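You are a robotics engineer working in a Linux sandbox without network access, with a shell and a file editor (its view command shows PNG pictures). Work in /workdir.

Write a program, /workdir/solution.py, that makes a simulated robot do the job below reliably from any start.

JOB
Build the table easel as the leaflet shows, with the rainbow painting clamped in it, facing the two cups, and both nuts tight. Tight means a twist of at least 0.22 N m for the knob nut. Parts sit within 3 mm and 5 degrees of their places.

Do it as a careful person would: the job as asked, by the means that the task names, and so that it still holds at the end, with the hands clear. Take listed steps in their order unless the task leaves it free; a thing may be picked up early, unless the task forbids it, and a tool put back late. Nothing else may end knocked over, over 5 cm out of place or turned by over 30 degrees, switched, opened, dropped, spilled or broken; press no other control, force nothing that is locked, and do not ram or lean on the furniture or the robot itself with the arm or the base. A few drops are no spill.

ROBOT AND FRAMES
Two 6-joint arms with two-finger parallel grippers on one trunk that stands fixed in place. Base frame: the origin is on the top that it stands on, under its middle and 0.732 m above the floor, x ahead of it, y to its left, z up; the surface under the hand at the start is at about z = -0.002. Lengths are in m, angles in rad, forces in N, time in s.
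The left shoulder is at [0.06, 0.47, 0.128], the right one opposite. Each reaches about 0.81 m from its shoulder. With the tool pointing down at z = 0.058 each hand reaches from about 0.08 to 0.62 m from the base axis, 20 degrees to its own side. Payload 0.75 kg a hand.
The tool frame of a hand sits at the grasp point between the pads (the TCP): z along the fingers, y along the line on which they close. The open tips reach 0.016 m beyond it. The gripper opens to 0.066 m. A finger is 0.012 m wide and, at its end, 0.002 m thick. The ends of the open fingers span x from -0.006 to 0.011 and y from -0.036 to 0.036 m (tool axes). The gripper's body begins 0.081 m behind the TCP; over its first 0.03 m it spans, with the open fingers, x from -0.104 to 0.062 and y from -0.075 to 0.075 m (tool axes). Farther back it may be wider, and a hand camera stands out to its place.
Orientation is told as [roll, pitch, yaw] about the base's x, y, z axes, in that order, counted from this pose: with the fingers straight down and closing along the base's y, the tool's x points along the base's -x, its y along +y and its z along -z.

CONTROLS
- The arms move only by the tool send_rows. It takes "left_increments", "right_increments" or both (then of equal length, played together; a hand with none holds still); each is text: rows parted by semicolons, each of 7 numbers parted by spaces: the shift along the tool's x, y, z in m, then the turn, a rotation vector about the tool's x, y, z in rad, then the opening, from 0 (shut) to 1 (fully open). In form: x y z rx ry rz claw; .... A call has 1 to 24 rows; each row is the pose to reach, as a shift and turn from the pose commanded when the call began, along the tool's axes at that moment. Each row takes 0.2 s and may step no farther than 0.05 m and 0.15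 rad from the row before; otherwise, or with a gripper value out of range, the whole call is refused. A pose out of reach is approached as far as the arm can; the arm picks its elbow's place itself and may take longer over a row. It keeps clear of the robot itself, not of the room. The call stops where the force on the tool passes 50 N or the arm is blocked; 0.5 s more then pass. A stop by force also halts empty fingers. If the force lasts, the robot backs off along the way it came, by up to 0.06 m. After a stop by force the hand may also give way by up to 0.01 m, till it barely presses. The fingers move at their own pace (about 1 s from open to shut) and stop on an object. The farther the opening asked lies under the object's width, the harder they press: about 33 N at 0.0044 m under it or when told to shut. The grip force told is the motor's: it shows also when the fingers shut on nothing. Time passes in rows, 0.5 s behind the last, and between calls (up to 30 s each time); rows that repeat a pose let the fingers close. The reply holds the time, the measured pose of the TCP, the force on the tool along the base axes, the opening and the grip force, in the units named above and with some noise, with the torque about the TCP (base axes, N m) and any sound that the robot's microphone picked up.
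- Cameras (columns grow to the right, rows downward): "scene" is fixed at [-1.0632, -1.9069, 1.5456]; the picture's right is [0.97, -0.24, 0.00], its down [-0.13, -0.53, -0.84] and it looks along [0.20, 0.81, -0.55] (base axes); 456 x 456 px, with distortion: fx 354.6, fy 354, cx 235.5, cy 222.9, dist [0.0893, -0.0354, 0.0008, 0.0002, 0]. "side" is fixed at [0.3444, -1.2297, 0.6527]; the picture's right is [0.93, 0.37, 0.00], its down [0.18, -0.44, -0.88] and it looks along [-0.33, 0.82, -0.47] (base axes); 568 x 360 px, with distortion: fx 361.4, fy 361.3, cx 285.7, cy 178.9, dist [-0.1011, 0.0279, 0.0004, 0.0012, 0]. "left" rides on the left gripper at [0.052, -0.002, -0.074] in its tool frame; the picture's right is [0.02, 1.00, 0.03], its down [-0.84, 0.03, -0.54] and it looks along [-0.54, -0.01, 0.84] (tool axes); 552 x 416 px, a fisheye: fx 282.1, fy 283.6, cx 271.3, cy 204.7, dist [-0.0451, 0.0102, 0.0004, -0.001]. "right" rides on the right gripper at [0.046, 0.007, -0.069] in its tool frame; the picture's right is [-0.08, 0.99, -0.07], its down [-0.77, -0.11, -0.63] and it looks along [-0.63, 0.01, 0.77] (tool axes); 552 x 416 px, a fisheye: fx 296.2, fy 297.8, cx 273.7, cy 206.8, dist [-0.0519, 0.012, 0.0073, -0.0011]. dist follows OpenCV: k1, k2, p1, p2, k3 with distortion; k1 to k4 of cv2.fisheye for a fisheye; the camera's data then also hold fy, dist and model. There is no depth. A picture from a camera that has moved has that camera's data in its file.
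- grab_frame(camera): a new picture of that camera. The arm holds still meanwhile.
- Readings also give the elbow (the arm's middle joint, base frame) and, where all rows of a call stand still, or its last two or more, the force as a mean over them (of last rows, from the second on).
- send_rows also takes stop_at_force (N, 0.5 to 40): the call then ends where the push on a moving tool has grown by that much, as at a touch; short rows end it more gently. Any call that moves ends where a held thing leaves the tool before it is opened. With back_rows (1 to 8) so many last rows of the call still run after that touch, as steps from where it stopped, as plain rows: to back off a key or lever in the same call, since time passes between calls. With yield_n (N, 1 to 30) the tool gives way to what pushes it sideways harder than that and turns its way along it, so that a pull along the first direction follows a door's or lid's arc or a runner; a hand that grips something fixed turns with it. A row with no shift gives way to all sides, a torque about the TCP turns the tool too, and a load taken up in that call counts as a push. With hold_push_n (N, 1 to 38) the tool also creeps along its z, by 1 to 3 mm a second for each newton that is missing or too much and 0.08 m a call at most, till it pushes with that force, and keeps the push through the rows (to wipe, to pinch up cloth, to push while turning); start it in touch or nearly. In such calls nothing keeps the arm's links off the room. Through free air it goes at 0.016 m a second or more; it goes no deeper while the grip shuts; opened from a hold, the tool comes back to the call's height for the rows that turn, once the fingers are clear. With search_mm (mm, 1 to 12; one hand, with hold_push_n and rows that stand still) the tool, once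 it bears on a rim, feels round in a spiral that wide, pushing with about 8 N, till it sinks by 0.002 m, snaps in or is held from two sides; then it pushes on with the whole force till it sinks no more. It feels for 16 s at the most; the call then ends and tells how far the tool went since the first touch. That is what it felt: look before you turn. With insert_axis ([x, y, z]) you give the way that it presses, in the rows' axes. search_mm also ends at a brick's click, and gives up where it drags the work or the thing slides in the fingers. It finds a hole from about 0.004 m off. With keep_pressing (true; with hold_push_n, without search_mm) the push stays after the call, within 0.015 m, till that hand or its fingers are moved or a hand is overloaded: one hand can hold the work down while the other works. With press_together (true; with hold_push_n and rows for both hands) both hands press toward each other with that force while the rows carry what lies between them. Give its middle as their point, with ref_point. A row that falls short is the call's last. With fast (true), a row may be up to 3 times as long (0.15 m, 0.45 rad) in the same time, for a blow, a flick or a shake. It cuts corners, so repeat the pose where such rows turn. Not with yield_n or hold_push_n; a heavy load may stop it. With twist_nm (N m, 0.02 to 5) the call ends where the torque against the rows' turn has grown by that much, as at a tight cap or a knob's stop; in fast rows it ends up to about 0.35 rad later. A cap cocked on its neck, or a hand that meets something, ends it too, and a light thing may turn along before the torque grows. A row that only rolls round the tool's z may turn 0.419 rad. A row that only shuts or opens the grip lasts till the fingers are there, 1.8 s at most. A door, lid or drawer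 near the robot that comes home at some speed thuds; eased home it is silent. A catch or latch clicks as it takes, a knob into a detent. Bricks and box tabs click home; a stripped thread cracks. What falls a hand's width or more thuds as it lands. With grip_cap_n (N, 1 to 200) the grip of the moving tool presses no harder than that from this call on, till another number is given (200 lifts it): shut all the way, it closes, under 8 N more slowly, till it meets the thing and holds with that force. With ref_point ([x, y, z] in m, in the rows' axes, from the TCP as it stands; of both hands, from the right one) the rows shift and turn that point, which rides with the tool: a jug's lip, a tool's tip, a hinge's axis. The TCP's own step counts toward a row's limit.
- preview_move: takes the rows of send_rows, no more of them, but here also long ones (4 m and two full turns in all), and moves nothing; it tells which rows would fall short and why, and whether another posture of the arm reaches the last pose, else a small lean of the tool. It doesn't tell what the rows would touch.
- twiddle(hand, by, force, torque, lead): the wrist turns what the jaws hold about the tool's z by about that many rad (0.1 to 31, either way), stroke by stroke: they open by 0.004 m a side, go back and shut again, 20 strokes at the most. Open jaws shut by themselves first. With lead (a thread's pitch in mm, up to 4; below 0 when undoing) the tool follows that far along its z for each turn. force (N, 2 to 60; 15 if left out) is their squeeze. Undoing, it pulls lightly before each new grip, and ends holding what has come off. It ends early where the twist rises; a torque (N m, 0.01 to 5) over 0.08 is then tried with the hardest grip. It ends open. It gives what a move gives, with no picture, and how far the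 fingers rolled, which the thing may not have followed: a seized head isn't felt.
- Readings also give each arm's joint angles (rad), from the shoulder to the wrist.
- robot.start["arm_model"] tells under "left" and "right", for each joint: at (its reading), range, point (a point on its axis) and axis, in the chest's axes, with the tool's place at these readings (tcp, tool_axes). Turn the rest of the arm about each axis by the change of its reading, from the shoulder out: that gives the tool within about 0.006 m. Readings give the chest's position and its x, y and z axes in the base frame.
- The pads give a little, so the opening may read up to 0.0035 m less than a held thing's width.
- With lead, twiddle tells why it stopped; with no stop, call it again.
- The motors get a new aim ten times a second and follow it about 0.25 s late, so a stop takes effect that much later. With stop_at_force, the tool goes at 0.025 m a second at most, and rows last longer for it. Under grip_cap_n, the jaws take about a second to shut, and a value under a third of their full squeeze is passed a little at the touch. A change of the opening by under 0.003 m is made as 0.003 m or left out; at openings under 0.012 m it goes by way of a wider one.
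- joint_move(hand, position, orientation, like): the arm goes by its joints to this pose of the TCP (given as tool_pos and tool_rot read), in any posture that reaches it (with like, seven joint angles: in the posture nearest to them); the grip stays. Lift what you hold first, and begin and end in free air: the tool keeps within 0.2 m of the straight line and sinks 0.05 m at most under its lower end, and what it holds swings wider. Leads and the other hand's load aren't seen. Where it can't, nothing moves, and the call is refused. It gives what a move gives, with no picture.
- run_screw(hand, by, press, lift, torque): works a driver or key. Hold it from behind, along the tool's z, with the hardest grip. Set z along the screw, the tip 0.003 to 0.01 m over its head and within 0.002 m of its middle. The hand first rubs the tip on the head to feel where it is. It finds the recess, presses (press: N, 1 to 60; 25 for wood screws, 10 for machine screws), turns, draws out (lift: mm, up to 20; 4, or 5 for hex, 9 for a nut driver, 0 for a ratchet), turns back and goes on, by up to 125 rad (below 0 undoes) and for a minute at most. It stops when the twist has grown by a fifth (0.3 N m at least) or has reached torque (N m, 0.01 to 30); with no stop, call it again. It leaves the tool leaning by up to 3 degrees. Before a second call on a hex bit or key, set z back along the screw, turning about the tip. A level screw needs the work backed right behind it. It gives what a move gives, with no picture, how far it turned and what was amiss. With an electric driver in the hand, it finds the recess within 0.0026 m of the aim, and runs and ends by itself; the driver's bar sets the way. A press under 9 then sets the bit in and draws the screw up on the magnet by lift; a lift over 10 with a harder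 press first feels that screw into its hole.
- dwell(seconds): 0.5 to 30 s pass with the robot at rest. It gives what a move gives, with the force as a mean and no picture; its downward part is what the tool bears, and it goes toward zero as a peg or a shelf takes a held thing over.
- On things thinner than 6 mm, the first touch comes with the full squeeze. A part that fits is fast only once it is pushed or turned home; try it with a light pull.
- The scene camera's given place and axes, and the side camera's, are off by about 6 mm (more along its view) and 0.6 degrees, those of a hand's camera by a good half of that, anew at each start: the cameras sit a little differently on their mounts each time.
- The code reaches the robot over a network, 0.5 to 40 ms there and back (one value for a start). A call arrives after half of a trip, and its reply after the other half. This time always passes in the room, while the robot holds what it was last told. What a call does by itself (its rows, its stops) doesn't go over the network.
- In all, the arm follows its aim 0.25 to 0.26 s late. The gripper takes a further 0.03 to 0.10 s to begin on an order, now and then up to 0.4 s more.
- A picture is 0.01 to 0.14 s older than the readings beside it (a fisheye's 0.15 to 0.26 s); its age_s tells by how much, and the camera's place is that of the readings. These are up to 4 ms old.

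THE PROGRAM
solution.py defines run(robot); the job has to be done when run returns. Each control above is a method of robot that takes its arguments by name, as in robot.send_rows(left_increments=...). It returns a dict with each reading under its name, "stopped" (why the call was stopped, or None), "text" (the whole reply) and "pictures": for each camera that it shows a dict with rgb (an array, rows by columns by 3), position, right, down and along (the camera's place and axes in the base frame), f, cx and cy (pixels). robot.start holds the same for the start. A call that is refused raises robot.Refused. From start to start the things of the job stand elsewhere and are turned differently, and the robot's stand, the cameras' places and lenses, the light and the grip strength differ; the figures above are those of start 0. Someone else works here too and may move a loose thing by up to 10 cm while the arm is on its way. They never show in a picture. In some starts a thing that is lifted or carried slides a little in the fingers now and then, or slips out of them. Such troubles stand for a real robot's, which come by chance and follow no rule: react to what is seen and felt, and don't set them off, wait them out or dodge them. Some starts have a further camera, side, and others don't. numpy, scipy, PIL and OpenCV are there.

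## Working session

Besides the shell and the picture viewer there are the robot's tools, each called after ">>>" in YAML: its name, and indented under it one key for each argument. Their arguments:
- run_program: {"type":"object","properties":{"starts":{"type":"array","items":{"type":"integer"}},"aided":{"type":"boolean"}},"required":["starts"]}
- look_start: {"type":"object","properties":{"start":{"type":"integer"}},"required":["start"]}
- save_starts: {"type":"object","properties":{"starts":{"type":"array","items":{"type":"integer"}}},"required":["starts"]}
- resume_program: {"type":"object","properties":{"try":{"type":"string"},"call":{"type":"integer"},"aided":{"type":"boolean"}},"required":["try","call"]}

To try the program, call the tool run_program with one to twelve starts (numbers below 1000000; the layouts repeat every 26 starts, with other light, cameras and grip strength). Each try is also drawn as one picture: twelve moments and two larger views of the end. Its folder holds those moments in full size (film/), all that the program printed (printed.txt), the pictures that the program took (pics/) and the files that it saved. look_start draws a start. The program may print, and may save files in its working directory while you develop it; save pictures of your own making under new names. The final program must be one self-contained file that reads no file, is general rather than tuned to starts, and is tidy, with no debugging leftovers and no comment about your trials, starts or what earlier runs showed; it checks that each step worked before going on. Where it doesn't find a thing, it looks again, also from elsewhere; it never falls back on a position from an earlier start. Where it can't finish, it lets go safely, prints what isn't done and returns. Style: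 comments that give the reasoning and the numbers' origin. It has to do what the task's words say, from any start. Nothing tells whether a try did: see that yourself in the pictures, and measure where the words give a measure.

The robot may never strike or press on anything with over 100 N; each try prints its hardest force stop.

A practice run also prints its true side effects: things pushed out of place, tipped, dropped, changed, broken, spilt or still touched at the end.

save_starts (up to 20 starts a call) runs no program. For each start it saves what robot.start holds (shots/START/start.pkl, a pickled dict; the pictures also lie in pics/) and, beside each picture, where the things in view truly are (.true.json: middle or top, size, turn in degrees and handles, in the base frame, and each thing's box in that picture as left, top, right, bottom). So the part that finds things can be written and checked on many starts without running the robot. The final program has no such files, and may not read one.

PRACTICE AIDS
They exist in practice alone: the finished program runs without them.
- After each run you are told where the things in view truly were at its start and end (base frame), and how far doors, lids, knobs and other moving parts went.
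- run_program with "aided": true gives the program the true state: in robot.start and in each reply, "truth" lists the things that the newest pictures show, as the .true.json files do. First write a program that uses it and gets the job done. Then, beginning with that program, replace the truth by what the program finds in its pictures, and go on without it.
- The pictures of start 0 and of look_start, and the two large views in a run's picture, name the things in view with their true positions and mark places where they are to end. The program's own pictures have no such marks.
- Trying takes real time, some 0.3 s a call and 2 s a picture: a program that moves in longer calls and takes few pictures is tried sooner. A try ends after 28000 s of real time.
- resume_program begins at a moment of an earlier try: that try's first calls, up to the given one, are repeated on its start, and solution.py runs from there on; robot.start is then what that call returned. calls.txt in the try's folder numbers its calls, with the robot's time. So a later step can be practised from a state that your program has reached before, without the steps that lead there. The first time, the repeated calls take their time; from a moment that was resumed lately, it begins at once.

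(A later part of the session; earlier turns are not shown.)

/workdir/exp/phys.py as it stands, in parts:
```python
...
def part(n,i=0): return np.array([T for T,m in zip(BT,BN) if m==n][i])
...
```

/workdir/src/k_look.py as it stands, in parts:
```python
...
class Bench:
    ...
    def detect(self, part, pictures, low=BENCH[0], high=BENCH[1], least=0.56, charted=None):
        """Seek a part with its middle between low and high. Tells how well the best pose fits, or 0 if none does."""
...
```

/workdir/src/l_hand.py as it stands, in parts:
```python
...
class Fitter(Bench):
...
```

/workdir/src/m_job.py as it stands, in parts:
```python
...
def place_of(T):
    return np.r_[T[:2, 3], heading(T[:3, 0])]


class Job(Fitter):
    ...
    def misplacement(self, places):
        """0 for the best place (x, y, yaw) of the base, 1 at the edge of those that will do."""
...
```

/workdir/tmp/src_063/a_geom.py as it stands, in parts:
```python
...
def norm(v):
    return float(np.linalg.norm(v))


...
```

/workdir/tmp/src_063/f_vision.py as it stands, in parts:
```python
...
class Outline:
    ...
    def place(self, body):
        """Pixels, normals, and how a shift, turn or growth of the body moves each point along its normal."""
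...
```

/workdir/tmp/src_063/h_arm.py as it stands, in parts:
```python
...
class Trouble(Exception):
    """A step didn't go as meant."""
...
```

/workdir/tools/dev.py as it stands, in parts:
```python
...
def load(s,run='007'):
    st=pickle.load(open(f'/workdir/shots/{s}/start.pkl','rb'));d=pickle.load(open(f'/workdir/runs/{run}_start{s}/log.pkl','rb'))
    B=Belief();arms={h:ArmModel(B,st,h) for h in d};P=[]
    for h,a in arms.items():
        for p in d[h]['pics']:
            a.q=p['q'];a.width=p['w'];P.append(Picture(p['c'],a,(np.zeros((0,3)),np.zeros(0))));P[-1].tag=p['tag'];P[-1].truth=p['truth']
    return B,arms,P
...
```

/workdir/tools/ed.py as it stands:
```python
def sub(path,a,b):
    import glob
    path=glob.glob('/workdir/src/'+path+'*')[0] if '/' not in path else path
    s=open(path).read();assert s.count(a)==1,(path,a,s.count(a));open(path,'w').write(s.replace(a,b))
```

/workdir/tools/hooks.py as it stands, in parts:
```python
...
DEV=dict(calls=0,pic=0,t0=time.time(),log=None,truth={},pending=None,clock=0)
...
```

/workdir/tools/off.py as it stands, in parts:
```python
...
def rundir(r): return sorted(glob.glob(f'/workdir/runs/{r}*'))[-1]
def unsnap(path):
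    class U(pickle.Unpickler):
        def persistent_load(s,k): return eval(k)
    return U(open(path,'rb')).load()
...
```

```bash
cd /workdir; for r in 218 226; do echo == $r; grep -n "TROUBLE" runs/065_start$r/log.txt; done; grep -B40 "TROUBLE the peg isn't" runs/065_start226/log.txt | grep -v "  fit\|glide" | cut -c1-170; N=$(grep -n "TROUBLE a peg is nowhere" runs/065_start218/log.txt | cut -d: -f1); head -n $((N+200)) runs/065_start218/log.txt | awk '/MARK fit the pegs/{f=1} f' | grep -v "  fit\|glide\|settle\|insert miss" | awk '!/cand/ || $NF>0.4' | cut -c1-200 | head -90
```

```text
== 218
1061:1|1279 TROUBLE a peg is nowhere to be seen
1438:1|1454 TROUBLE the fingers didn't close on the painting
== 226
934:1| 451 TROUBLE the peg isn't in its place
2| 444 base cand 0.21 [282. -17.  18.] -86 0.08
2| 444 base cand 0.21 [232.  58.  18.] 92 0.08
1| 448 PIC 84 right
1| 448 look_at peg 0.42 [0. 0. 0.] TRUE [107.4 -21.3 -64.2] tilt 90
1| 451 PIC 85 right
1| 451 look_at peg 0.42 [0. 0. 0.] TRUE [107.4 -21.3 -64.2] tilt 90
1| 451 TROUBLE the peg isn't in its place
1|1159 MARK fit the pegs real 765 cpu 97 clock 520.0 rss 630
1|1159 MARK peg real 765 cpu 97 clock 520.0 rss 630
1|1161 PIC 57 right
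1|1164 PIC 58 left
2|1164 peg cand 0.85 [152. 219.  21.] 80 0.55
2|1164 peg cand 0.84 [153. 219.  15.] 92 0.65
2|1164 peg cand 0.83 [145. 142.  15.] -96 0.53
2|1164 peg cand 0.82 [150. 219.   8.] 80 0.54
2|1164 peg cand 0.82 [145. 142.  21.] -96 0.46
1|1166 PIC 59 left
1|1169 PIC 60 left
1|1172 PIC 61 left
2|1172 peg cand 0.91 [151. 220.  15.] 80 0.75
2|1172 peg cand 0.9 [153. 220.  21.] 80 0.71
2|1172 peg cand 0.88 [148. 222.   8.] 80 0.62
2|1172 peg cand 0.56 [153. 202.  21.] -96 0.41
2|1172 peg cand 0.55 [151. 202.  15.] -96 0.45
1|1172 identified peg True [151.76 219.86  15.29] [ 1. -0. -0.] [([0.15, 0.223, 0.012], 175.0, 90), ([0.144, 0.145, 0.012], -4.0, 90), ([0.145, 0.144, 0.002], -94.0, 0)]
1|1174 PIC 62 left
2|1174 peg cand 0.84 [152. 222.  15.] 80 0.64
1|1177 fetch peg direct 1.0016990536406642 by table 4.827139472019425 here 0.21744651810751173 finish 0.271133720262436
1|1177 take right peg [  6.26   0.   -13.  ] [-0.87  0.    0.5 ] [-0.5   0.   -0.87]
1|1182 PIC 63 right
1|1185 PIC 64 right
1|1190 gone [ 0.01  0.88  0.5   4.01 -2.73  2.48] width 13.3
1|1192 PIC 65 right
1|1195 PIC 66 right
1|1199 PIC 67 left
1|1206 PIC 68 left
1|1209 PIC 69 left
1|1215 entered 11.4 of 11.3
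1|1216 short [-0.7   0.81  2.51]
1|1224 PIC 70 right
1|1224 look_at peg 0.95 [0.45 0.35 2.59] TRUE [ 0.4 -0.6  0.9] tilt 87
1|1224 MARK peg real 869 cpu 107 clock 650.6 rss 630
1|1226 PIC 71 right
1|1229 PIC 72 left
2|1229 peg cand 0.75 [143. 137.   8.] -96 0.45
2|1229 peg cand 0.73 [145. 142.  15.] -96 0.48
1|1232 PIC 73 right
1|1235 PIC 74 left
2|1235 peg cand 0.8 [145. 141.  15.] -96 0.52
2|1235 peg cand 0.75 [143. 139.   8.] -96 0.51
1|1238 PIC 75 right
1|1241 PIC 76 left
1|1241 missing nut 0.23 True [0. 0.]
2|1241 peg cand 0.59 [153. 140.  21.] -96 0.49
1|1244 PIC 77 right
1|1247 PIC 78 left
2|1247 peg cand 0.63 [153. 141.  15.] -96 0.54
2|1247 peg cand 0.61 [143. 141.   8.] -96 0.46
1|1250 PIC 79 right
1|1253 PIC 80 left
1|1256 PIC 81 right
1|1260 PIC 82 left
1|1264 PIC 83 right
2|1264 peg cand 0.72 [ 325. -352.   15.] -16 0.45
1|1267 PIC 84 left
1|1270 PIC 85 right
1|1273 PIC 86 left
1|1276 PIC 87 right
1|1279 PIC 88 left
1|1279 TROUBLE a peg is nowhere to be seen
1|1279 MARK fit the pegs real 972 cpu 132 clock 788.3 rss 630
1|1282 PIC 89 right
2|1282 base cand 0.18 [247. -38.  18.] 82 0.85
1|1282 MARK peg real 978 cpu 133 clock 795.8 rss 630
1|1284 PIC 90 right
1|1287 PIC 91 left
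2|1287 peg cand 0.85 [148. 142.  21.] -96 0.58
2|1287 peg cand 0.81 [145. 140.  15.] -96 0.65
2|1287 peg cand 0.8 [140. 137.   8.] -96 0.43
1|1289 PIC 92 left
1|1291 PIC 93 left
1|1295 PIC 94 left
2|1295 peg cand 0.88 [144. 141.  15.] -96 0.66
2|1295 peg cand 0.85 [144. 143.  21.] -96 0.62
1|1295 identified peg True [144.84 141.45  15.46] [ 1.    0.   -0.01] [([0.219, -0.1, 0.068], -27.0, 87), ([0.144, 0.145, 0.012], 176.0, 90), ([0.144, 0.144, 0.002], -94.0, 0)]
1|1298 PIC 95 left
2|1298 peg cand 0.91 [145. 142.  15.] -96 0.59
2|1298 peg cand 0.85 [145. 139.   8.] -96 0.56
2|1298 peg cand 0.52 [140. 139.  15.] -51 0.51
1|1315 fetch peg direct 0.7478326803929316 by table 4.978288356023587 here 0.4236515191954003 finish 0.2502289323574662
1|1315 take left peg [  5.51   0.   -13.  ] [-0.97  0.    0.26] [0.26 0.   0.97]
1|1319 PIC 96 left
1|1320 PIC 97 left
1|1325 gone [-0.64  0.55 -0.77  3.43  0.66 -5.76] width 13.6
1|1327 PIC 98 left
1|1329 PIC 99 left
1|1333 PIC 100 right
```

```bash
cd /workdir; tools/lq 065_start226 395 440 | head -50; tools/lq 065_start218 1430 1475 | head -30; tools/py tools/off.py 065_start218 58,59,60,72,74,95 "f=1,cols=3,raw=True"
```

```text
 405 gone [ -0.93 -0.75 -3.81 -11.24 1.49 6.72] width 13.7
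 426 entered 11.0 of 11.4
 430 short [-1.45 0.9 2.03]
 438 look_at peg 0.42 [0. 0. 0.] TRUE [107.4 -21.3 -64.2] tilt 90
1432 look_at ledge 0.88 [0.21 0.28 1.1 ] TRUE [ 0.2 -1.5 0.1] tilt 2
1436 look_at peg 0.89 [0.51 0.08 2.07] TRUE [ 0.3 -0.9 0.9] tilt 87
1439 look_at peg 0.92 [0.2 0.32 1.22] TRUE [-0.6 -0.7 0.9] tilt 87
1442 fetch painting direct 0.51 by table 4.36 here 0.14 finish 0.24
1442 take left painting [ 0. 0. 40.] [-0.26 0. -0.97] [-0.97 0. 0.26]
1454 gone [-0.68 -1.19 16.34 -2.43 -3.9 2.92] width 26.7
1454 TROUBLE the fingers didn't close on the painting
1471 identified painting True [463.59 191.97 54.15] [-0. 0. 1.] [([0.46, 0.2, 0.05], -90.0, 0)]
1471 fetch painting direct 0.57 by table 4.54 here 0.23 finish 0.24
1471 take left painting [ 0. 0. 40.] [-0.26 0. -0.97] [-0.97 0. 0.26]
```

View /workdir/tmp/a.png

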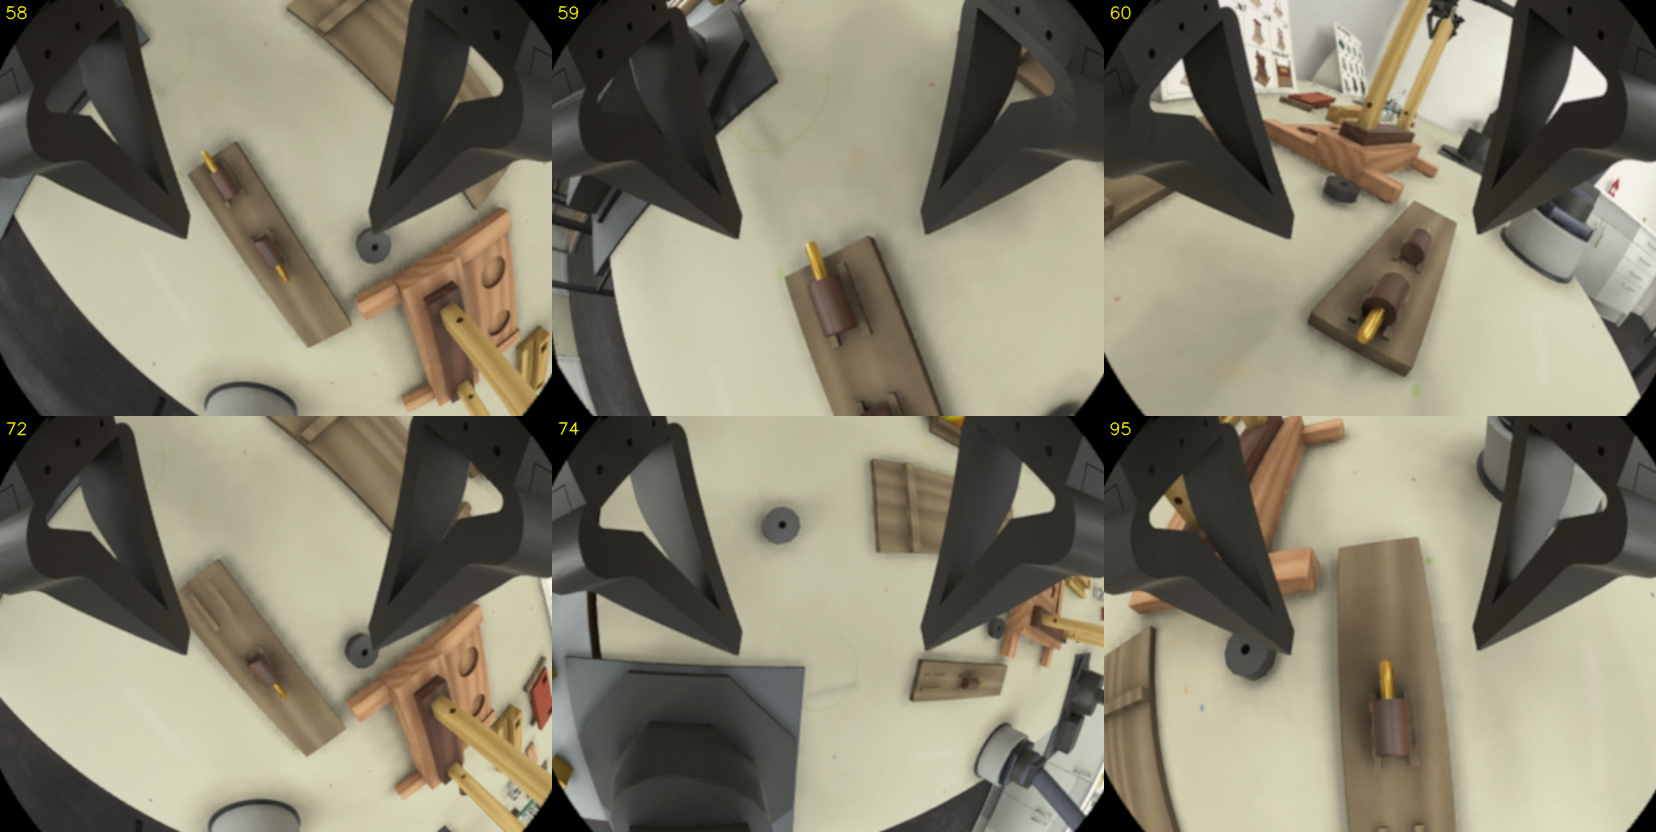

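```bash
cd /workdir; cat > tmp/e.py <<'E'
from ed import sub
sub('l_','''class Fitter(Bench):
    setbacks = 0       # how often the step in hand has failed
''','''class Fitter(Bench):
''')
sub('k_','''        self.base = self.parts[0]
''','''        self.base = self.parts[0]
        self.setbacks = 0       # how often the step in hand has failed
''')
sub('k_','''        part.tumbled, pictures = True, []
''','''        part.tumbled, pictures = True, []
        least = 0.56 - 0.05 * min(self.setbacks, 2)      # a dull picture may show it too faintly to convince at once
''')
sub('k_','place[:2] - 0.25, place[:2] + 0.25) and','place[:2] - 0.2, place[:2] + 0.2, least) and')
sub('k_','''        part.tumbled = not self.detect(part, pictures, middle - 0.05, middle + 0.05, 0.58, charted=1)
''','''        part.tumbled = not self.detect(part, pictures, middle - 0.05, middle + 0.05, 0.58 - 0.01 * self.setbacks, 1)
''')
E
tools/py tmp/e.py; sed -i 's/place\[:2\] - 0.2, place\[:2\] + 0.2, least/place[:2] - 0.25, place[:2] + 0.25, least/' src/k_look.py; cat exp/j1.py; cat > exp/j10.py <<'E'
_insert=Fitter.insert
def insert(s,arm,seat):
    done=DEV.setdefault('inj',set())
    if arm.load.name not in done:
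        done.add(arm.load.name);raise Trouble('injected')
    return _insert(s,arm,seat)
Fitter.insert=insert
_print=print
def print(*a,**k):
    if 'file' in k or 'injected' not in str(a): _print(*a,**k)
E
cat exp/j1.py >> exp/j10.py; python3 tools/build.py dev tools/hooks.py exp/j10.py
```

```text
def run(robot):
    job=begin(robot)
    try:
        job.work();mark('end');print([n for n,_ in job.plan][:1],DEV['calls'])
    except Exception: LOG(traceback.format_exc()[-500:],level=0)
    flush_pic()
2935 lines
```

>>> run_program:
  starts: [216,242,215,217,219,220,221]
  aided: true

```text
start 216: the program ran to its end; ended at 4106 s after 6318 calls; force stops 0; side effects: ea ribs was pushed out of place; picture: runs/066_start216/film.png
truly, at the start (base frame, m): easel base middle [0.38, 0.09, 0.014], turned -99.0 degrees; upright middle [0.382, 0.336, 0.023], turned 163.0 degrees; upright middle [0.429, 0.342, 0.02], turned -92.0 degrees; ledge peg middle [0.264, -0.222, 0.012], turned -16.0 degrees; ledge peg middle [0.292, -0.113, 0.012], turned 172.0 degrees; foot rail middle [0.116, -0.12, 0.005], turned 89.0 degrees; ledge middle [0.248, 0.387, 0.012], turned 59.0 degrees; rainbow painting middle [0.506, 0.271, 0.009], turned -76.0 degrees; clamp bar middle [0.314, -0.451, 0.004], turned -154.0 degrees; head rail middle [0.132, -0.344, 0.003], turned 9.0 degrees; steel cup middle [0.272, -0.338, 0.011], turned 128.0 degrees; steel cup middle [0.469, -0.302, 0.011], turned -93.0 degrees; knob nut middle [0.181, -0.064, 0.004], turned 115.0 degrees; knob nut middle [0.191, 0.155, 0.004], turned -90.0 degrees; peg board middle [0.287, -0.137, 0.002], turned 74.0 degrees; clamp rest middle [0.39, -0.215, 0.003], turned -102.0 degrees
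truly, at the end (base frame, m): easel base middle [0.21, 0.035, 0.014], turned -104.0 degrees; upright middle [0.243, 0.087, 0.123], turned -104.0 degrees; upright middle [0.214, -0.027, 0.123], turned -104.0 degrees; ledge peg middle [0.246, 0.099, 0.068], turned 166.0 degrees; foot rail middle [0.229, 0.03, 0.039], turned 76.0 degrees; ledge middle [0.217, 0.033, 0.091], turned -104.0 degrees; rainbow painting middle [0.21, 0.035, 0.137], turned -104.0 degrees; clamp bar middle [0.216, 0.033, 0.187], turned -104.0 degrees; head rail middle [0.228, 0.03, 0.222], turned -105.0 degrees; steel cup middle [0.148, 0.011, 0.017], turned -148.0 degrees; steel cup middle [0.166, 0.084, 0.017], turned -112.0 degrees; knob nut middle [0.214, -0.027, 0.234], turned -6.0 degrees; knob nut middle [0.242, 0.088, 0.234], turned -84.0 degrees; drive roller middle [0.338, -0.648, 0.019], turned -31.0 degrees; top block middle [0.18, -0.598, 0.007], turned -100.0 degrees; top roller middle [0.394, -0.667, 0.02], turned -31.0 degrees
Setback (fit the pegs): the fingers didn't close on the peg.
[] 6318

start 242: the program ran to its end; ended at 1394 s after 3289 calls; force stops 0; side effects: none; picture: runs/066_start242/film.png
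truly, at the start (base frame, m): easel base middle [0.38, 0.09, 0.014], turned -99.0 degrees; upright middle [0.383, 0.336, 0.023], turned 163.0 degrees; upright middle [0.429, 0.343, 0.02], turned -92.0 degrees; ledge peg middle [0.264, -0.222, 0.012], turned -16.0 degrees; ledge peg middle [0.292, -0.113, 0.012], turned 172.0 degrees; foot rail middle [0.116, -0.12, 0.005], turned 89.0 degrees; ledge middle [0.248, 0.387, 0.012], turned 59.0 degrees; rainbow painting middle [0.501, 0.273, 0.009], turned -77.0 degrees; clamp bar middle [0.314, -0.449, 0.004], turned -153.0 degrees; head rail middle [0.132, -0.344, 0.003], turned 9.0 degrees; steel cup middle [0.272, -0.338, 0.011], turned 128.0 degrees; steel cup middle [0.469, -0.302, 0.011], turned -93.0 degrees; knob nut middle [0.181, -0.064, 0.004], turned 115.0 degrees; knob nut middle [0.191, 0.155, 0.004], turned -90.0 degrees; peg board middle [0.287, -0.137, 0.002], turned 74.0 degrees; clamp rest middle [0.39, -0.215, 0.003], turned -102.0 degrees
truly, at the end (base frame, m): easel base middle [0.207, 0.032, 0.014], turned -101.0 degrees; upright middle [0.215, -0.03, 0.123], turned -101.0 degrees; upright middle [0.237, 0.086, 0.123], turned -101.0 degrees; ledge peg middle [0.264, -0.222, 0.012], turned -16.0 degrees; ledge peg middle [0.292, -0.113, 0.012], turned 172.0 degrees; foot rail middle [0.227, 0.028, 0.039], turned 79.0 degrees; ledge middle [0.248, 0.387, 0.012], turned 59.0 degrees; rainbow painting middle [0.477, 0.06, 0.045], turned -99.0 degrees; clamp bar middle [0.314, -0.449, 0.004], turned -153.0 degrees; head rail middle [0.132, -0.344, 0.003], turned 9.0 degrees; steel cup middle [0.272, -0.338, 0.011], turned 128.0 degrees; steel cup middle [0.469, -0.302, 0.011], turned -93.0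 degrees; knob nut middle [0.055, -0.134, 0.004], turned 59.0 degrees; knob nut middle [0.05, 0.233, 0.004], turned -66.0 degrees; peg board middle [0.287, -0.137, 0.002], turned 74.0 degrees; clamp rest middle [0.39, -0.215, 0.003], turned -102.0 degrees
Setback (fit the uprights): no hand has a way to handle the upright.
Setback (fit the foot rail): no hand has a way to handle the foot rail.
Setback (fit the foot rail): no hand has a way to handle the foot rail.
Setback (fit the foot rail): no hand has a way to handle the foot rail.
Setback (fit the foot rail): no hand has a way to handle the foot rail.
Setback (fit the foot rail): no hand has a way to handle the foot rail.
Setback (fit the foot rail): the foot rail is no longer where it was.
Setback (fit the foot rail): the foot rail is no longer where it was.
['fit the foot rail'] 3289

start 215: the program ran to its end; ended at 3670 s after 5547 calls; force stops 0; side effects: none; picture: runs/066_start215/film.png
truly, at the start (base frame, m): easel base middle [0.382, 0.087, 0.013], turned -103.0 degrees; upright middle [0.4, 0.36, 0.022], turned 171.0 degrees; upright middle [0.453, 0.376, 0.019], turned 88.0 degrees; ledge peg middle [0.238, 0.432, 0.011], turned -175.0 degrees; ledge peg middle [0.214, 0.346, 0.011], turned 6.0 degrees; foot rail middle [0.296, -0.198, 0.003], turned 40.0 degrees; ledge middle [0.077, -0.284, 0.011], turned 157.0 degrees; rainbow painting middle [0.619, 0.255, 0.043], turned -89.0 degrees; clamp bar middle [0.196, -0.111, 0.002], turned 88.0 degrees; head rail middle [0.535, -0.294, 0.001], turned -7.0 degrees; steel cup middle [0.363, -0.374, 0.01], turned 75.0 degrees; steel cup middle [0.489, -0.45, 0.01], turned -3.0 degrees; knob nut middle [0.143, 0.222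, 0.002], turned -169.0 degrees; knob nut middle [0.144, 0.177, 0.002], turned -112.0 degrees; clamp rest middle [0.426, -0.183, 0.002], turned -114.0 degrees; upright board middle [0.423, 0.355, 0.004], turned -92.0 degrees
truly, at the end (base frame, m): easel base middle [0.243, 0.017, 0.013], turned -89.0 degrees; upright middle [0.263, -0.041, 0.119], turned -89.0 degrees; upright middle [0.26, 0.075, 0.119], turned -89.0 degrees; ledge peg middle [0.26, 0.086, 0.066], turned 4.0 degrees; ledge peg middle [0.264, -0.052, 0.066], turned 3.0 degrees; foot rail middle [0.262, 0.017, 0.037], turned 91.0 degrees; ledge middle [0.25, 0.017, 0.087], turned -89.0 degrees; rainbow painting middle [0.243, 0.015, 0.133], turned -89.0 degrees; clamp bar middle [0.249, 0.017, 0.182], turned -89.0 degrees; head rail middle [0.261, 0.018, 0.216], turned 90.0 degrees; steel cup middle [0.188, 0.053, 0.015], turned -179.0 degrees; steel cup middle [0.19, -0.021, 0.015], turned 87.0 degrees; knob nut middle [0.26, 0.075, 0.228], turned -105.0 degrees; knob nut middle [0.262, -0.041, 0.228], turned -116.0 degrees; top block middle [0.189, -0.545, 0.006], turned -41.0 degrees; top roller middle [0.329, -0.685, 0.019], turned -151.0 degrees
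Setback (fit the ledge): the ledge slipped out of the right hand.
Setback (fit the clamp bar): the clamp bar slipped out of the right hand.
[] 5547

start 217: the program ran to its end; ended at 3424 s after 2730 calls; force stops 0; side effects: none; picture: runs/066_start217/film.png
truly, at the start (base frame, m): easel base middle [0.289, 0.021, 0.012], turned 108.0 degrees; upright middle [0.323, 0.325, 0.019], turned -36.0 degrees; upright middle [0.359, 0.308, 0.019], turned 49.0 degrees; ledge peg middle [0.197, -0.338, 0.009], turned -110.0 degrees; ledge peg middle [0.153, -0.272, 0.009], turned -31.0 degrees; foot rail middle [0.245, 0.292, 0.001], turned -88.0 degrees; ledge middle [0.305, -0.208, 0.01], turned -84.0 degrees; rainbow painting middle [0.446, 0.332, 0.053], turned 97.0 degrees; clamp bar middle [0.455, -0.232, 0.007], turned -99.0 degrees; head rail middle [0.485, -0.417, -0.001], turned -42.0 degrees; steel cup middle [0.339, -0.351, 0.009], turned -36.0 degrees; steel cup middle [0.323, -0.551, 0.009], turned -60.0 degrees; knob nut middle [0.08, 0.213, 0.0], turned 28.0 degrees; leaflet middle [0.615, -0.009, 0.132], turned -85.0 degrees; clamp rest middle [0.464, -0.213, -0.001], turned -85.0 degrees; peg board middle [0.153, -0.272, -0.002], turned 124.0 degrees
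truly, at the end (base frame, m): easel base middle [0.267, 0.009, 0.012], turned 99.0 degrees; upright middle [0.237, 0.068, 0.128], turned -81.0 degrees; upright middle [0.257, -0.056, 0.128], turned 99.0 degrees; ledge peg middle [0.235, 0.08, 0.07], turned -171.0 degrees; foot rail middle [0.246, 0.006, 0.038], turned -81.0 degrees; ledge middle [0.26, 0.008, 0.094], turned 99.0 degrees; rainbow painting middle [0.267, 0.009, 0.143], turned 99.0 degrees; clamp bar middle [0.262, 0.008, 0.197], turned 99.0 degrees; head rail middle [0.249, 0.005, 0.235], turned -81.0 degrees; steel cup middle [0.318, 0.06, 0.015], turned -96.0 degrees; steel cup middle [0.331, -0.021, 0.015], turned -20.0 degrees; knob nut middle [0.238, 0.068, 0.248], turned 177.0 degrees; knob nut middle [0.259, -0.056, 0.248], turned -38.0 degrees; top block middle [0.333, -0.613, 0.003], turned -74.0 degrees; spacer block middle [0.317, -0.711, 0.008], turned -86.0 degrees; drive roller middle [0.42, -0.705, 0.015], turned -176.0 degrees
Setback (fit the ledge): the ledge is no longer where it was.
[] 2730

start 219: the program ran to its end; ended at 4252 s after 3616 calls; force stops 0; side effects: none; picture: runs/066_start219/film.png
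truly, at the start (base frame, m): easel base middle [0.379, 0.199, 0.011], turned -152.0 degrees; upright middle [0.338, 0.485, 0.016], turned -95.0 degrees; upright middle [0.393, 0.474, 0.017], turned -95.0 degrees; ledge peg middle [0.217, 0.254, 0.009], turned -18.0 degrees; ledge peg middle [0.193, 0.179, 0.009], turned 162.0 degrees; foot rail middle [0.325, -0.198, 0.001], turned -104.0 degrees; ledge middle [0.253, 0.492, 0.009], turned -80.0 degrees; rainbow painting middle [0.496, 0.487, 0.043], turned -114.0 degrees; clamp bar middle [0.203, -0.037, 0.0], turned 36.0 degrees; head rail middle [0.118, -0.232, -0.001], turned -78.0 degrees; steel cup middle [0.216, -0.174, 0.008], turned 150.0 degrees; steel cup middle [0.409, -0.343, 0.008], turned 133.0 degrees; knob nut middle [0.228, 0.336, 0.0], turned 90.0 degrees; knob nut middle [0.179, 0.366, 0.0], turned 70.0 degrees; top roller middle [0.41, -0.531, 0.016], turned -2.0 degrees; drive roller middle [0.348, -0.541, 0.015], turned -2.0 degrees
truly, at the end (base frame, m): easel base middle [0.265, -0.015, 0.011], turned -69.0 degrees; upright middle [0.262, 0.048, 0.122], turned -69.0 degrees; upright middle [0.304, -0.064, 0.122], turned -69.0 degrees; ledge peg middle [0.258, 0.06, 0.066], turned 24.0 degrees; ledge peg middle [0.31, -0.077, 0.066], turned -176.0 degrees; foot rail middle [0.284, -0.008, 0.036], turned -69.0 degrees; ledge middle [0.272, -0.012, 0.088], turned -69.0 degrees; rainbow painting middle [0.265, -0.015, 0.136], turned -69.0 degrees; clamp bar middle [0.27, -0.013, 0.187], turned -69.0 degrees; head rail middle [0.282, -0.008, 0.223], turned 110.0 degrees; steel cup middle [0.2, 0.001, 0.014], turned -78.0 degrees; steel cup middle [0.227, -0.07, 0.014], turned -19.0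 degrees; knob nut middle [0.303, -0.065, 0.235], turned 66.0 degrees; knob nut middle [0.261, 0.047, 0.235], turned 5.0 degrees; drive roller middle [0.348, -0.541, 0.015], turned -2.0 degrees; spacer block middle [0.249, -0.536, 0.008], turned -92.0 degrees
Setback (fit the ledge): the ledge slipped out of the left hand.
Setback (fit the nuts): the fingers didn't close on the base.
Setback (fit the nuts): the right arm can't reach that far.
[] 3616

start 220: the program ran to its end; ended at 3039 s after 5512 calls; force stops 0; side effects: the hand isn't clear of ea nut1; picture: runs/066_start220/film.png
truly, at the start (base frame, m): easel base middle [0.413, 0.028, 0.011], turned -72.0 degrees; upright middle [0.328, 0.3, 0.018], turned -75.0 degrees; upright middle [0.379, 0.316, 0.018], turned -75.0 degrees; foot rail middle [0.526, -0.405, 0.001], turned -147.0 degrees; ledge middle [0.333, -0.429, 0.009], turned -131.0 degrees; rainbow painting middle [0.482, 0.321, 0.049], turned -111.0 degrees; clamp bar middle [0.667, -0.313, 0.0], turned 106.0 degrees; head rail middle [0.172, -0.123, -0.001], turned 89.0 degrees; steel cup middle [0.288, -0.113, 0.008], turned 59.0 degrees; steel cup middle [0.489, -0.318, 0.008], turned -20.0 degrees; knob nut middle [0.229, 0.028, 0.0], turned 24.0 degrees; knob nut middle [0.236, -0.053, 0.0], turned -84.0 degrees; upright board middle [0.356, 0.319, 0.002], turned -75.0 degrees; slotted block middle [0.482, 0.321, 0.003], turned -111.0 degrees; clamp rest middle [0.447, -0.179, -0.001], turned 117.0 degrees; leaflet middle [0.627, 0.028, 0.126], turned -84.0 degrees
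truly, at the end (base frame, m): easel base middle [0.314, 0.034, 0.011], turned -59.0 degrees; upright middle [0.36, -0.006, 0.118], turned -59.0 degrees; upright middle [0.301, 0.094, 0.118], turned -60.0 degrees; ledge peg middle [0.295, 0.104, 0.064], turned 35.0 degrees; ledge peg middle [0.366, -0.016, 0.064], turned -154.0 degrees; foot rail middle [0.331, 0.044, 0.035], turned -59.0 degrees; ledge middle [0.32, 0.038, 0.086], turned -60.0 degrees; rainbow painting middle [0.314, 0.034, 0.132], turned -60.0 degrees; clamp bar middle [0.319, 0.037, 0.181], turned -60.0 degrees; head rail middle [0.331, 0.044, 0.216], turned 121.0 degrees; steel cup middle [0.288, -0.113, 0.008], turned 59.0 degrees; steel cup middle [0.489, -0.318, 0.008], turned -20.0 degrees; knob nut middle [0.301, 0.094, 0.234], turned -94.0 degrees; knob nut middle [0.359, -0.007, 0.234], turned 98.0 degrees; clamp rest middle [0.447, -0.179, -0.001], turned 117.0 degrees; leaflet middle [0.627, 0.028, 0.126], turned -84.0 degrees
Setback (fit the nuts): the right hand's goal has moved too far.
Setback (fit the nuts): the right arm can't reach that far.
Setback (fit the nuts): the right hand's goal has moved too far.
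Setback (fit the nuts): the right arm can't reach that far.
Setback (fit the nuts): the right hand's goal has moved too far.
Setback (fit the nuts): the right arm can't reach that far.
Setback (fit the nuts): the right hand's goal has moved too far.
['fit the nuts'] 5512

start 221: the program ran to its end; ended at 3752 s after 8313 calls; force stops 0; side effects: none; picture: runs/066_start221/film.png
truly, at the start (base frame, m): easel base middle [0.135, 0.178, 0.015], turned -1.0 degrees; upright middle [0.281, 0.477, 0.024], turned 156.0 degrees; upright middle [0.348, 0.444, 0.022], turned -107.0 degrees; ledge peg middle [0.355, -0.299, 0.013], turned 51.0 degrees; ledge peg middle [0.399, -0.335, 0.013], turned 33.0 degrees; foot rail middle [0.216, 0.462, 0.005], turned 71.0 degrees; ledge middle [0.175, -0.262, 0.013], turned -31.0 degrees; rainbow painting middle [0.5, 0.341, 0.046], turned -74.0 degrees; clamp bar middle [0.339, -0.054, 0.009], turned -76.0 degrees; head rail middle [0.13, -0.11, 0.003], turned 144.0 degrees; steel cup middle [0.174, 0.028, 0.012], turned 19.0 degrees; steel cup middle [0.292, -0.207, 0.012], turned 91.0 degrees; knob nut middle [0.356, 0.1, 0.004], turned 117.0 degrees; knob nut middle [0.332, 0.25, 0.004], turned 59.0 degrees; clamp rest middle [0.391, -0.027, 0.004], turned -80.0 degrees; leaflet middle [0.583, 0.047, 0.127], turned -90.0 degrees
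truly, at the end (base frame, m): easel base middle [0.226, 0.02, 0.015], turned -87.0 degrees; upright middle [0.241, 0.079, 0.123], turned -87.0 degrees; upright middle [0.248, -0.038, 0.123], turned -87.0 degrees; ledge peg middle [0.242, 0.091, 0.069], turned 7.0 degrees; ledge peg middle [0.249, -0.05, 0.069], turned 169.0 degrees; foot rail middle [0.245, 0.021, 0.039], turned 93.0 degrees; ledge middle [0.233, 0.02, 0.091], turned -87.0 degrees; rainbow painting middle [0.226, 0.02, 0.137], turned -87.0 degrees; clamp bar middle [0.231, 0.02, 0.187], turned -87.0 degrees; head rail middle [0.244, 0.021, 0.221], turned -87.0 degrees; steel cup middle [0.171, 0.054, 0.018], turned -138.0 degrees; steel cup middle [0.175, -0.02, 0.018], turned -26.0 degrees; knob nut middle [0.247, -0.038, 0.234], turned 108.0 degrees; knob nut middle [0.24, 0.08, 0.234], turned 124.0 degrees; drive roller middle [0.336, -0.609, 0.019], turned -166.0 degrees; spacer block middle [0.252, -0.593, 0.013], turned -109.0 degrees
[] 8313
```

```bash
cd /workdir; cat > tmp/t9.py <<'E'
from off import *
for r in sys.argv[2:]:
    last={}
    for f in sorted(glob.glob(rundir(r)+'/st/p*')):
        p,job,tr=unsnap(f)
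        for t in tr:
            if t['name'] in sys.argv[1].split(','):
                v=np.r_[t['centre'][:2],t['yaw']/500]
                if norm(v-last.get(t['name'],0))>.006: print(r,f[-7:-4],job.plan[0][0],t['name'],t['centre'],t['yaw'],'off %.2f'%job.misplacement(place_of(job.base.T)) if job.base.known else '');last[t['name']]=v
E
tools/py tmp/t9.py "easel base" 066_start220 066_start219; tools/py tmp/t9.py "upright board,easel base,rainbow painting" 066_start216 066_start242 065_start216; grep "route" runs/066_start220/log.txt runs/066_start219/log.txt | cut -c1-200
```

```text
066_start220 001 find the parts easel base [0.413, 0.028, 0.011] -72.0 
066_start220 020 find the parts easel base [0.362, 0.067, 0.011] -72.0 off 5.22
066_start220 044 stand the painting up easel base [0.24, 0.01, 0.011] -89.0 off 0.26
066_start220 067 fit the uprights easel base [0.237, 0.016, 0.011] -88.0 off 0.30
066_start220 151 fit the painting easel base [0.241, 0.02, 0.011] -85.0 off 0.53
066_start220 152 fit the painting easel base [0.247, 0.02, 0.011] -83.0 off 0.67
066_start220 153 fit the painting easel base [0.255, 0.02, 0.011] -80.0 off 0.90
066_start220 154 fit the painting easel base [0.262, 0.021, 0.011] -78.0 off 1.09
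066_start220 155 fit the painting easel base [0.268, 0.021, 0.011] -75.0 off 1.29
066_start220 158 fit the painting easel base [0.274, 0.022, 0.011] -73.0 off 1.54
066_start220 159 fit the painting easel base [0.283, 0.024, 0.011] -71.0 off 1.92
066_start220 160 fit the painting easel base [0.291, 0.026, 0.011] -68.0 off 2.24
066_start220 161 fit the painting easel base [0.299, 0.028, 0.011] -65.0 off 2.65
066_start220 162 fit the painting easel base [0.307, 0.031, 0.011] -62.0 off 3.08
066_start220 165 fit the painting easel base [0.313, 0.034, 0.011] -59.0 off 3.40
066_start219 001 find the parts easel base [0.379, 0.199, 0.011] -152.0 
066_start219 034 stand the painting up easel base [0.235, -0.016, 0.011] -88.0 off 0.32
066_start219 062 fit the uprights easel base [0.232, -0.01, 0.011] -87.0 off 0.29
066_start219 158 fit the painting easel base [0.234, -0.009, 0.011] -84.0 off 0.29
066_start219 160 fit the painting easel base [0.241, -0.011, 0.011] -81.0 off 0.48
066_start219 164 fit the painting easel base [0.249, -0.013, 0.011] -77.0 off 0.71
066_start219 166 fit the painting easel base [0.257, -0.014, 0.011] -74.0 off 0.98
066_start219 168 fit the painting easel base [0.264, -0.016, 0.011] -71.0 off 1.22
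066_start219 260 fit the nuts easel base [0.264, -0.021, 0.011] -73.0 off 1.18
066_start219 284 fit the nuts easel base [0.262, -0.016, 0.011] -71.0 off 1.20
066_start216 001 find the parts easel base [0.38, 0.09, 0.014] -99.0 
066_start216 001 find the parts rainbow painting [0.506, 0.271, 0.009] -76.0 
066_start216 007 find the parts upright board [0.404, 0.346, 0.005] -92.0 
066_start216 024 find the parts easel base [0.295, 0.088, 0.014] -99.0 off 4.00
066_start216 044 stand the painting up easel base [0.209, 0.029, 0.014] -105.0 off 1.18
066_start216 051 stand the painting up rainbow painting [0.416, 0.078, 0.005] -101.0 off 1.19
066_start216 051 stand the painting up upright board [0.351, 0.235, 0.005] -103.0 off 1.19
066_start216 057 stand the painting up rainbow painting [0.423, 0.006, 0.005] -100.0 off 1.19
066_start216 065 stand the painting up rainbow painting [0.306, -0.585, 0.211] 96.0 off 1.19
066_start216 069 stand the painting up rainbow painting [0.404, -0.111, 0.012] -129.0 off 1.19
066_start216 077 stand the painting up rainbow painting [0.383, -0.007, 0.012] -129.0 off 1.20
066_start216 203 fit the painting rainbow painting [0.333, 0.042, 0.071] -136.0 off 1.19
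066_start216 204 fit the painting rainbow painting [0.224, 0.274, 0.101] -148.0 off 1.19
066_start216 205 fit the painting rainbow painting [0.226, 0.271, 0.057] 41.0 off 1.19
066_start216 208 fit the painting rainbow painting [0.226, 0.271, 0.1] -178.0 off 1.19
066_start216 209 fit the painting rainbow painting [0.209, 0.03, 0.186] -105.0 off 1.19
066_start216 210 fit the painting rainbow painting [0.192, 0.238, 0.091] -150.0 off 1.19
066_start216 216 fit the painting rainbow painting [0.209, 0.031, 0.187] -105.0 off 1.19
066_start216 365 check the finished easel easel base [0.21, 0.035, 0.014] -104.0 off 1.19
066_start216 365 check the finished easel upright board [0.353, 0.24, 0.005] -105.0 off 1.19
066_start242 001 find the parts easel base [0.38, 0.09, 0.014] -99.0 
066_start242 001 find the parts rainbow painting [0.501, 0.273, 0.009] -77.0 
066_start242 007 find the parts upright board [0.404, 0.346, 0.005] -92.0 
066_start242 044 stand the painting up easel base [0.209, 0.029, 0.014] -101.0 off 1.08
066_start242 051 stand the painting up rainbow painting [0.416, 0.071, 0.005] -100.0 off 1.07
066_start242 051 stand the painting up upright board [0.369, 0.23, 0.005] -115.0 off 1.07
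066_start242 056 stand the painting up upright board [0.364, 0.237, 0.005] -117.0 off 1.14
066_start242 059 stand the painting up rainbow painting [0.477, 0.06, 0.045] -99.0 off 1.14
065_start216 001 find the parts easel base [0.38, 0.09, 0.014] -99.0 
065_start216 001 find the parts rainbow painting [0.506, 0.271, 0.009] -76.0 
065_start216 007 find the parts upright board [0.404, 0.346, 0.005] -92.0 
065_start216 044 stand the painting up easel base [0.212, 0.021, 0.014] -103.0 off 1.01
065_start216 051 stand the painting up rainbow painting [0.419, 0.07, 0.005] -107.0 off 1.00
065_start216 051 stand the painting up upright board [0.366, 0.223, 0.005] -107.0 off 1.00
065_start216 059 stand the painting up rainbow painting [0.478, 0.047, 0.045] -101.0 off 1.00
065_start216 091 fit the uprights easel base [0.218, 0.018, 0.014] -106.0 off 1.02
runs/066_start220/log.txt:1|  61 route [ 0.38  0.08 -1.24] [ 0.35  0.06 -1.35  0.32  0.05 -1.52  0.26  0.01 -1.55] [3.61] [ 0.    0.    0.    0.    0.    0.    0.   17.54 14.81 14.81  0.    0.    0.  
runs/066_start220/log.txt:1| 588 route [ 0.38  0.08 -1.24] [ 0.37  0.07 -1.27  0.29  0.03 -1.39  0.26  0.01 -1.55] [2.61] [ 0.    0.    0.    0.    0.    0.    0.    0.   14.81 14.8   0.    0.    0.  
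runs/066_start220/log.txt:1| 629 route [ 0.38  0.08 -1.24] [ 0.35  0.06 -1.32  0.27  0.02 -1.47  0.26  0.01 -1.54] [1.61] [ 0.   0.   0.   0.   0.   0.   0.   0.   0.  14.8  0.   0.   0.   0. ]
runs/066_start220/log.txt:1| 656 route [ 0.38  0.08 -1.24] [ 0.36  0.06 -1.32  0.31  0.04 -1.54  0.26  0.01 -1.55] [0.61] [0. 0. 0. 0. 0. 0. 0. 0. 0. 0. 0. 0. 0. 0.]
runs/066_start219/log.txt:1|  63 route [ 0.39  0.18 -2.66] [ 0.36  0.1  -2.32  0.25 -0.05 -1.93  0.25 -0.02 -1.51] [2.65] [ 0.   16.88  0.    0.    0.    0.    0.    0.    0.    0.    0.    0.    0.  
runs/066_start219/log.txt:1|  90 route [ 0.39  0.18 -2.66] [ 0.38  0.15 -2.53  0.25 -0.05 -1.9   0.25 -0.02 -1.54] [1.56] [0. 0. 0. 0. 0. 0. 0. 0. 0. 0. 0. 0. 0. 0.]
```

```bash
cd /workdir; grep -n "press painting" -A14 runs/066_start220/log.txt | grep -v "  fit\|PIC" | head -24 | cut -c1-150; grep "look_at painting\|press painting" runs/066_start220/log.txt runs/066_start219/log.txt | cut -d: -f2 | cut -c1-120; for f in runs/06[256]*/log.txt; do echo -n "$(grep -c 'press painting' $f) "; done
```

```text
1|2135 look_at painting 0.83 [-0.    1.37  1.94] TRUE [-0.5 -1.8 -1.5] tilt 2
1|1412 look_at painting 0.87 [0.02 1.12 1.04] TRUE [ 1.3 -0.3 -0.4] tilt 1
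1|3527 look_at painting 0.7 [0.03 2.04 0.87] TRUE [ 0.9 -1.3 -0.4] tilt 2
1|3527 press painting right [-0.94  0.34  0.  ] -0.4
1|3547 look_at painting 0.75 [-0.24  0.18  1.59] TRUE [ 0.  -1.  -1.4] tilt 2
0 0 2 3 0 0 0 0 1 0 0 1 0 0 0 0 0 1 0 0 0 
```

```bash
cd /workdir; awk '/PIC 148/{f=1} /PIC 156/{f=0} f' runs/066_start220/log.txt | grep -v "fit [a-np-z]*[^g] " | grep -v "fit \(peg\|ledge\|upright\|foot\|nut\|cup\|head\|clamp\)" | cut -c1-150 | head -70; tools/py tools/off.py 066_start220 149,150,151,152,153,159 "f=1,cols=3"
```

```text
1|1991 PIC 148 left
2|1991   fit painting 0.7 115 0.97 0.7
1|1996 PIC 149 right
2|1996   fit painting 0.7 187 0.76 2.2
2|1996   fit painting 5 183 0.79 1.2
2|1996   fit painting 8 213 0.74 0.3
2|1996   fit painting 0.7 218 0.17 0.6
2|1996   fit painting 5 180 0.13 0.4
2|1996   fit painting 8 218 0.08 0.3
1|1997 PIC 150 left
2|1997   fit painting 0.7 115 0.97 3.2
1|1997 insert miss 4.0 25.7 doubt 0.69
1|2000 settle 3 0.9 1.3
1|2002 PIC 151 right
2|2002   fit painting 0.7 226 0.84 2.7
1|2002 insert miss 8.5 1.0 doubt 0.69
1|2007 settle 5 0.6 0.8
1|2010 PIC 152 right
2|2010   fit painting 0.7 193 0.87 1.8
1|2010 insert miss 9.1 0.7 doubt 0.54
1|2020 settle 10 1.0 1.9
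1|2023 PIC 153 right
2|2023   fit painting 0.7 192 0.84 1.3
1|2023 insert miss 12.2 2.5 doubt 0.61
1|2027 settle 4 0.4 0.5
1|2031 PIC 154 right
2|2031   fit painting 0.7 168 0.85 2.3
1|2031 insert miss 8.6 0.6 doubt 0.54
1|2034 settle 3 0.4 0.6
1|2036 PIC 155 right
2|2036   fit painting 0.7 207 0.84 1.7
2|2037   glide -1.8 [ 4.6  2.3  0.3 -1.5  2.6 27.2] [0.1, -0.6, 1.2]
2|2038   glide 1.2 [ 4.1  1.9 -0.3 -1.7  0.9 27.2] [1.3, -1.7, 8.3]
2|2039   glide 4.2 [ 4.2  1.  -0.1 -5.  -3.1 12.1] [0.3, -1.4, 11.1]
2|2040   glide 6.2 [ 3.6  0.7 -0.7 -7.3 -3.1 11.4] [1.2, -0.3, 11.0]
2|2041   glide 8.2 [ 3.5  0.8 -0.6 -9.  -4.2 10.6] [2.6, -0.5, 13.1]
1|2041 entered 0.6 of 4.7
```

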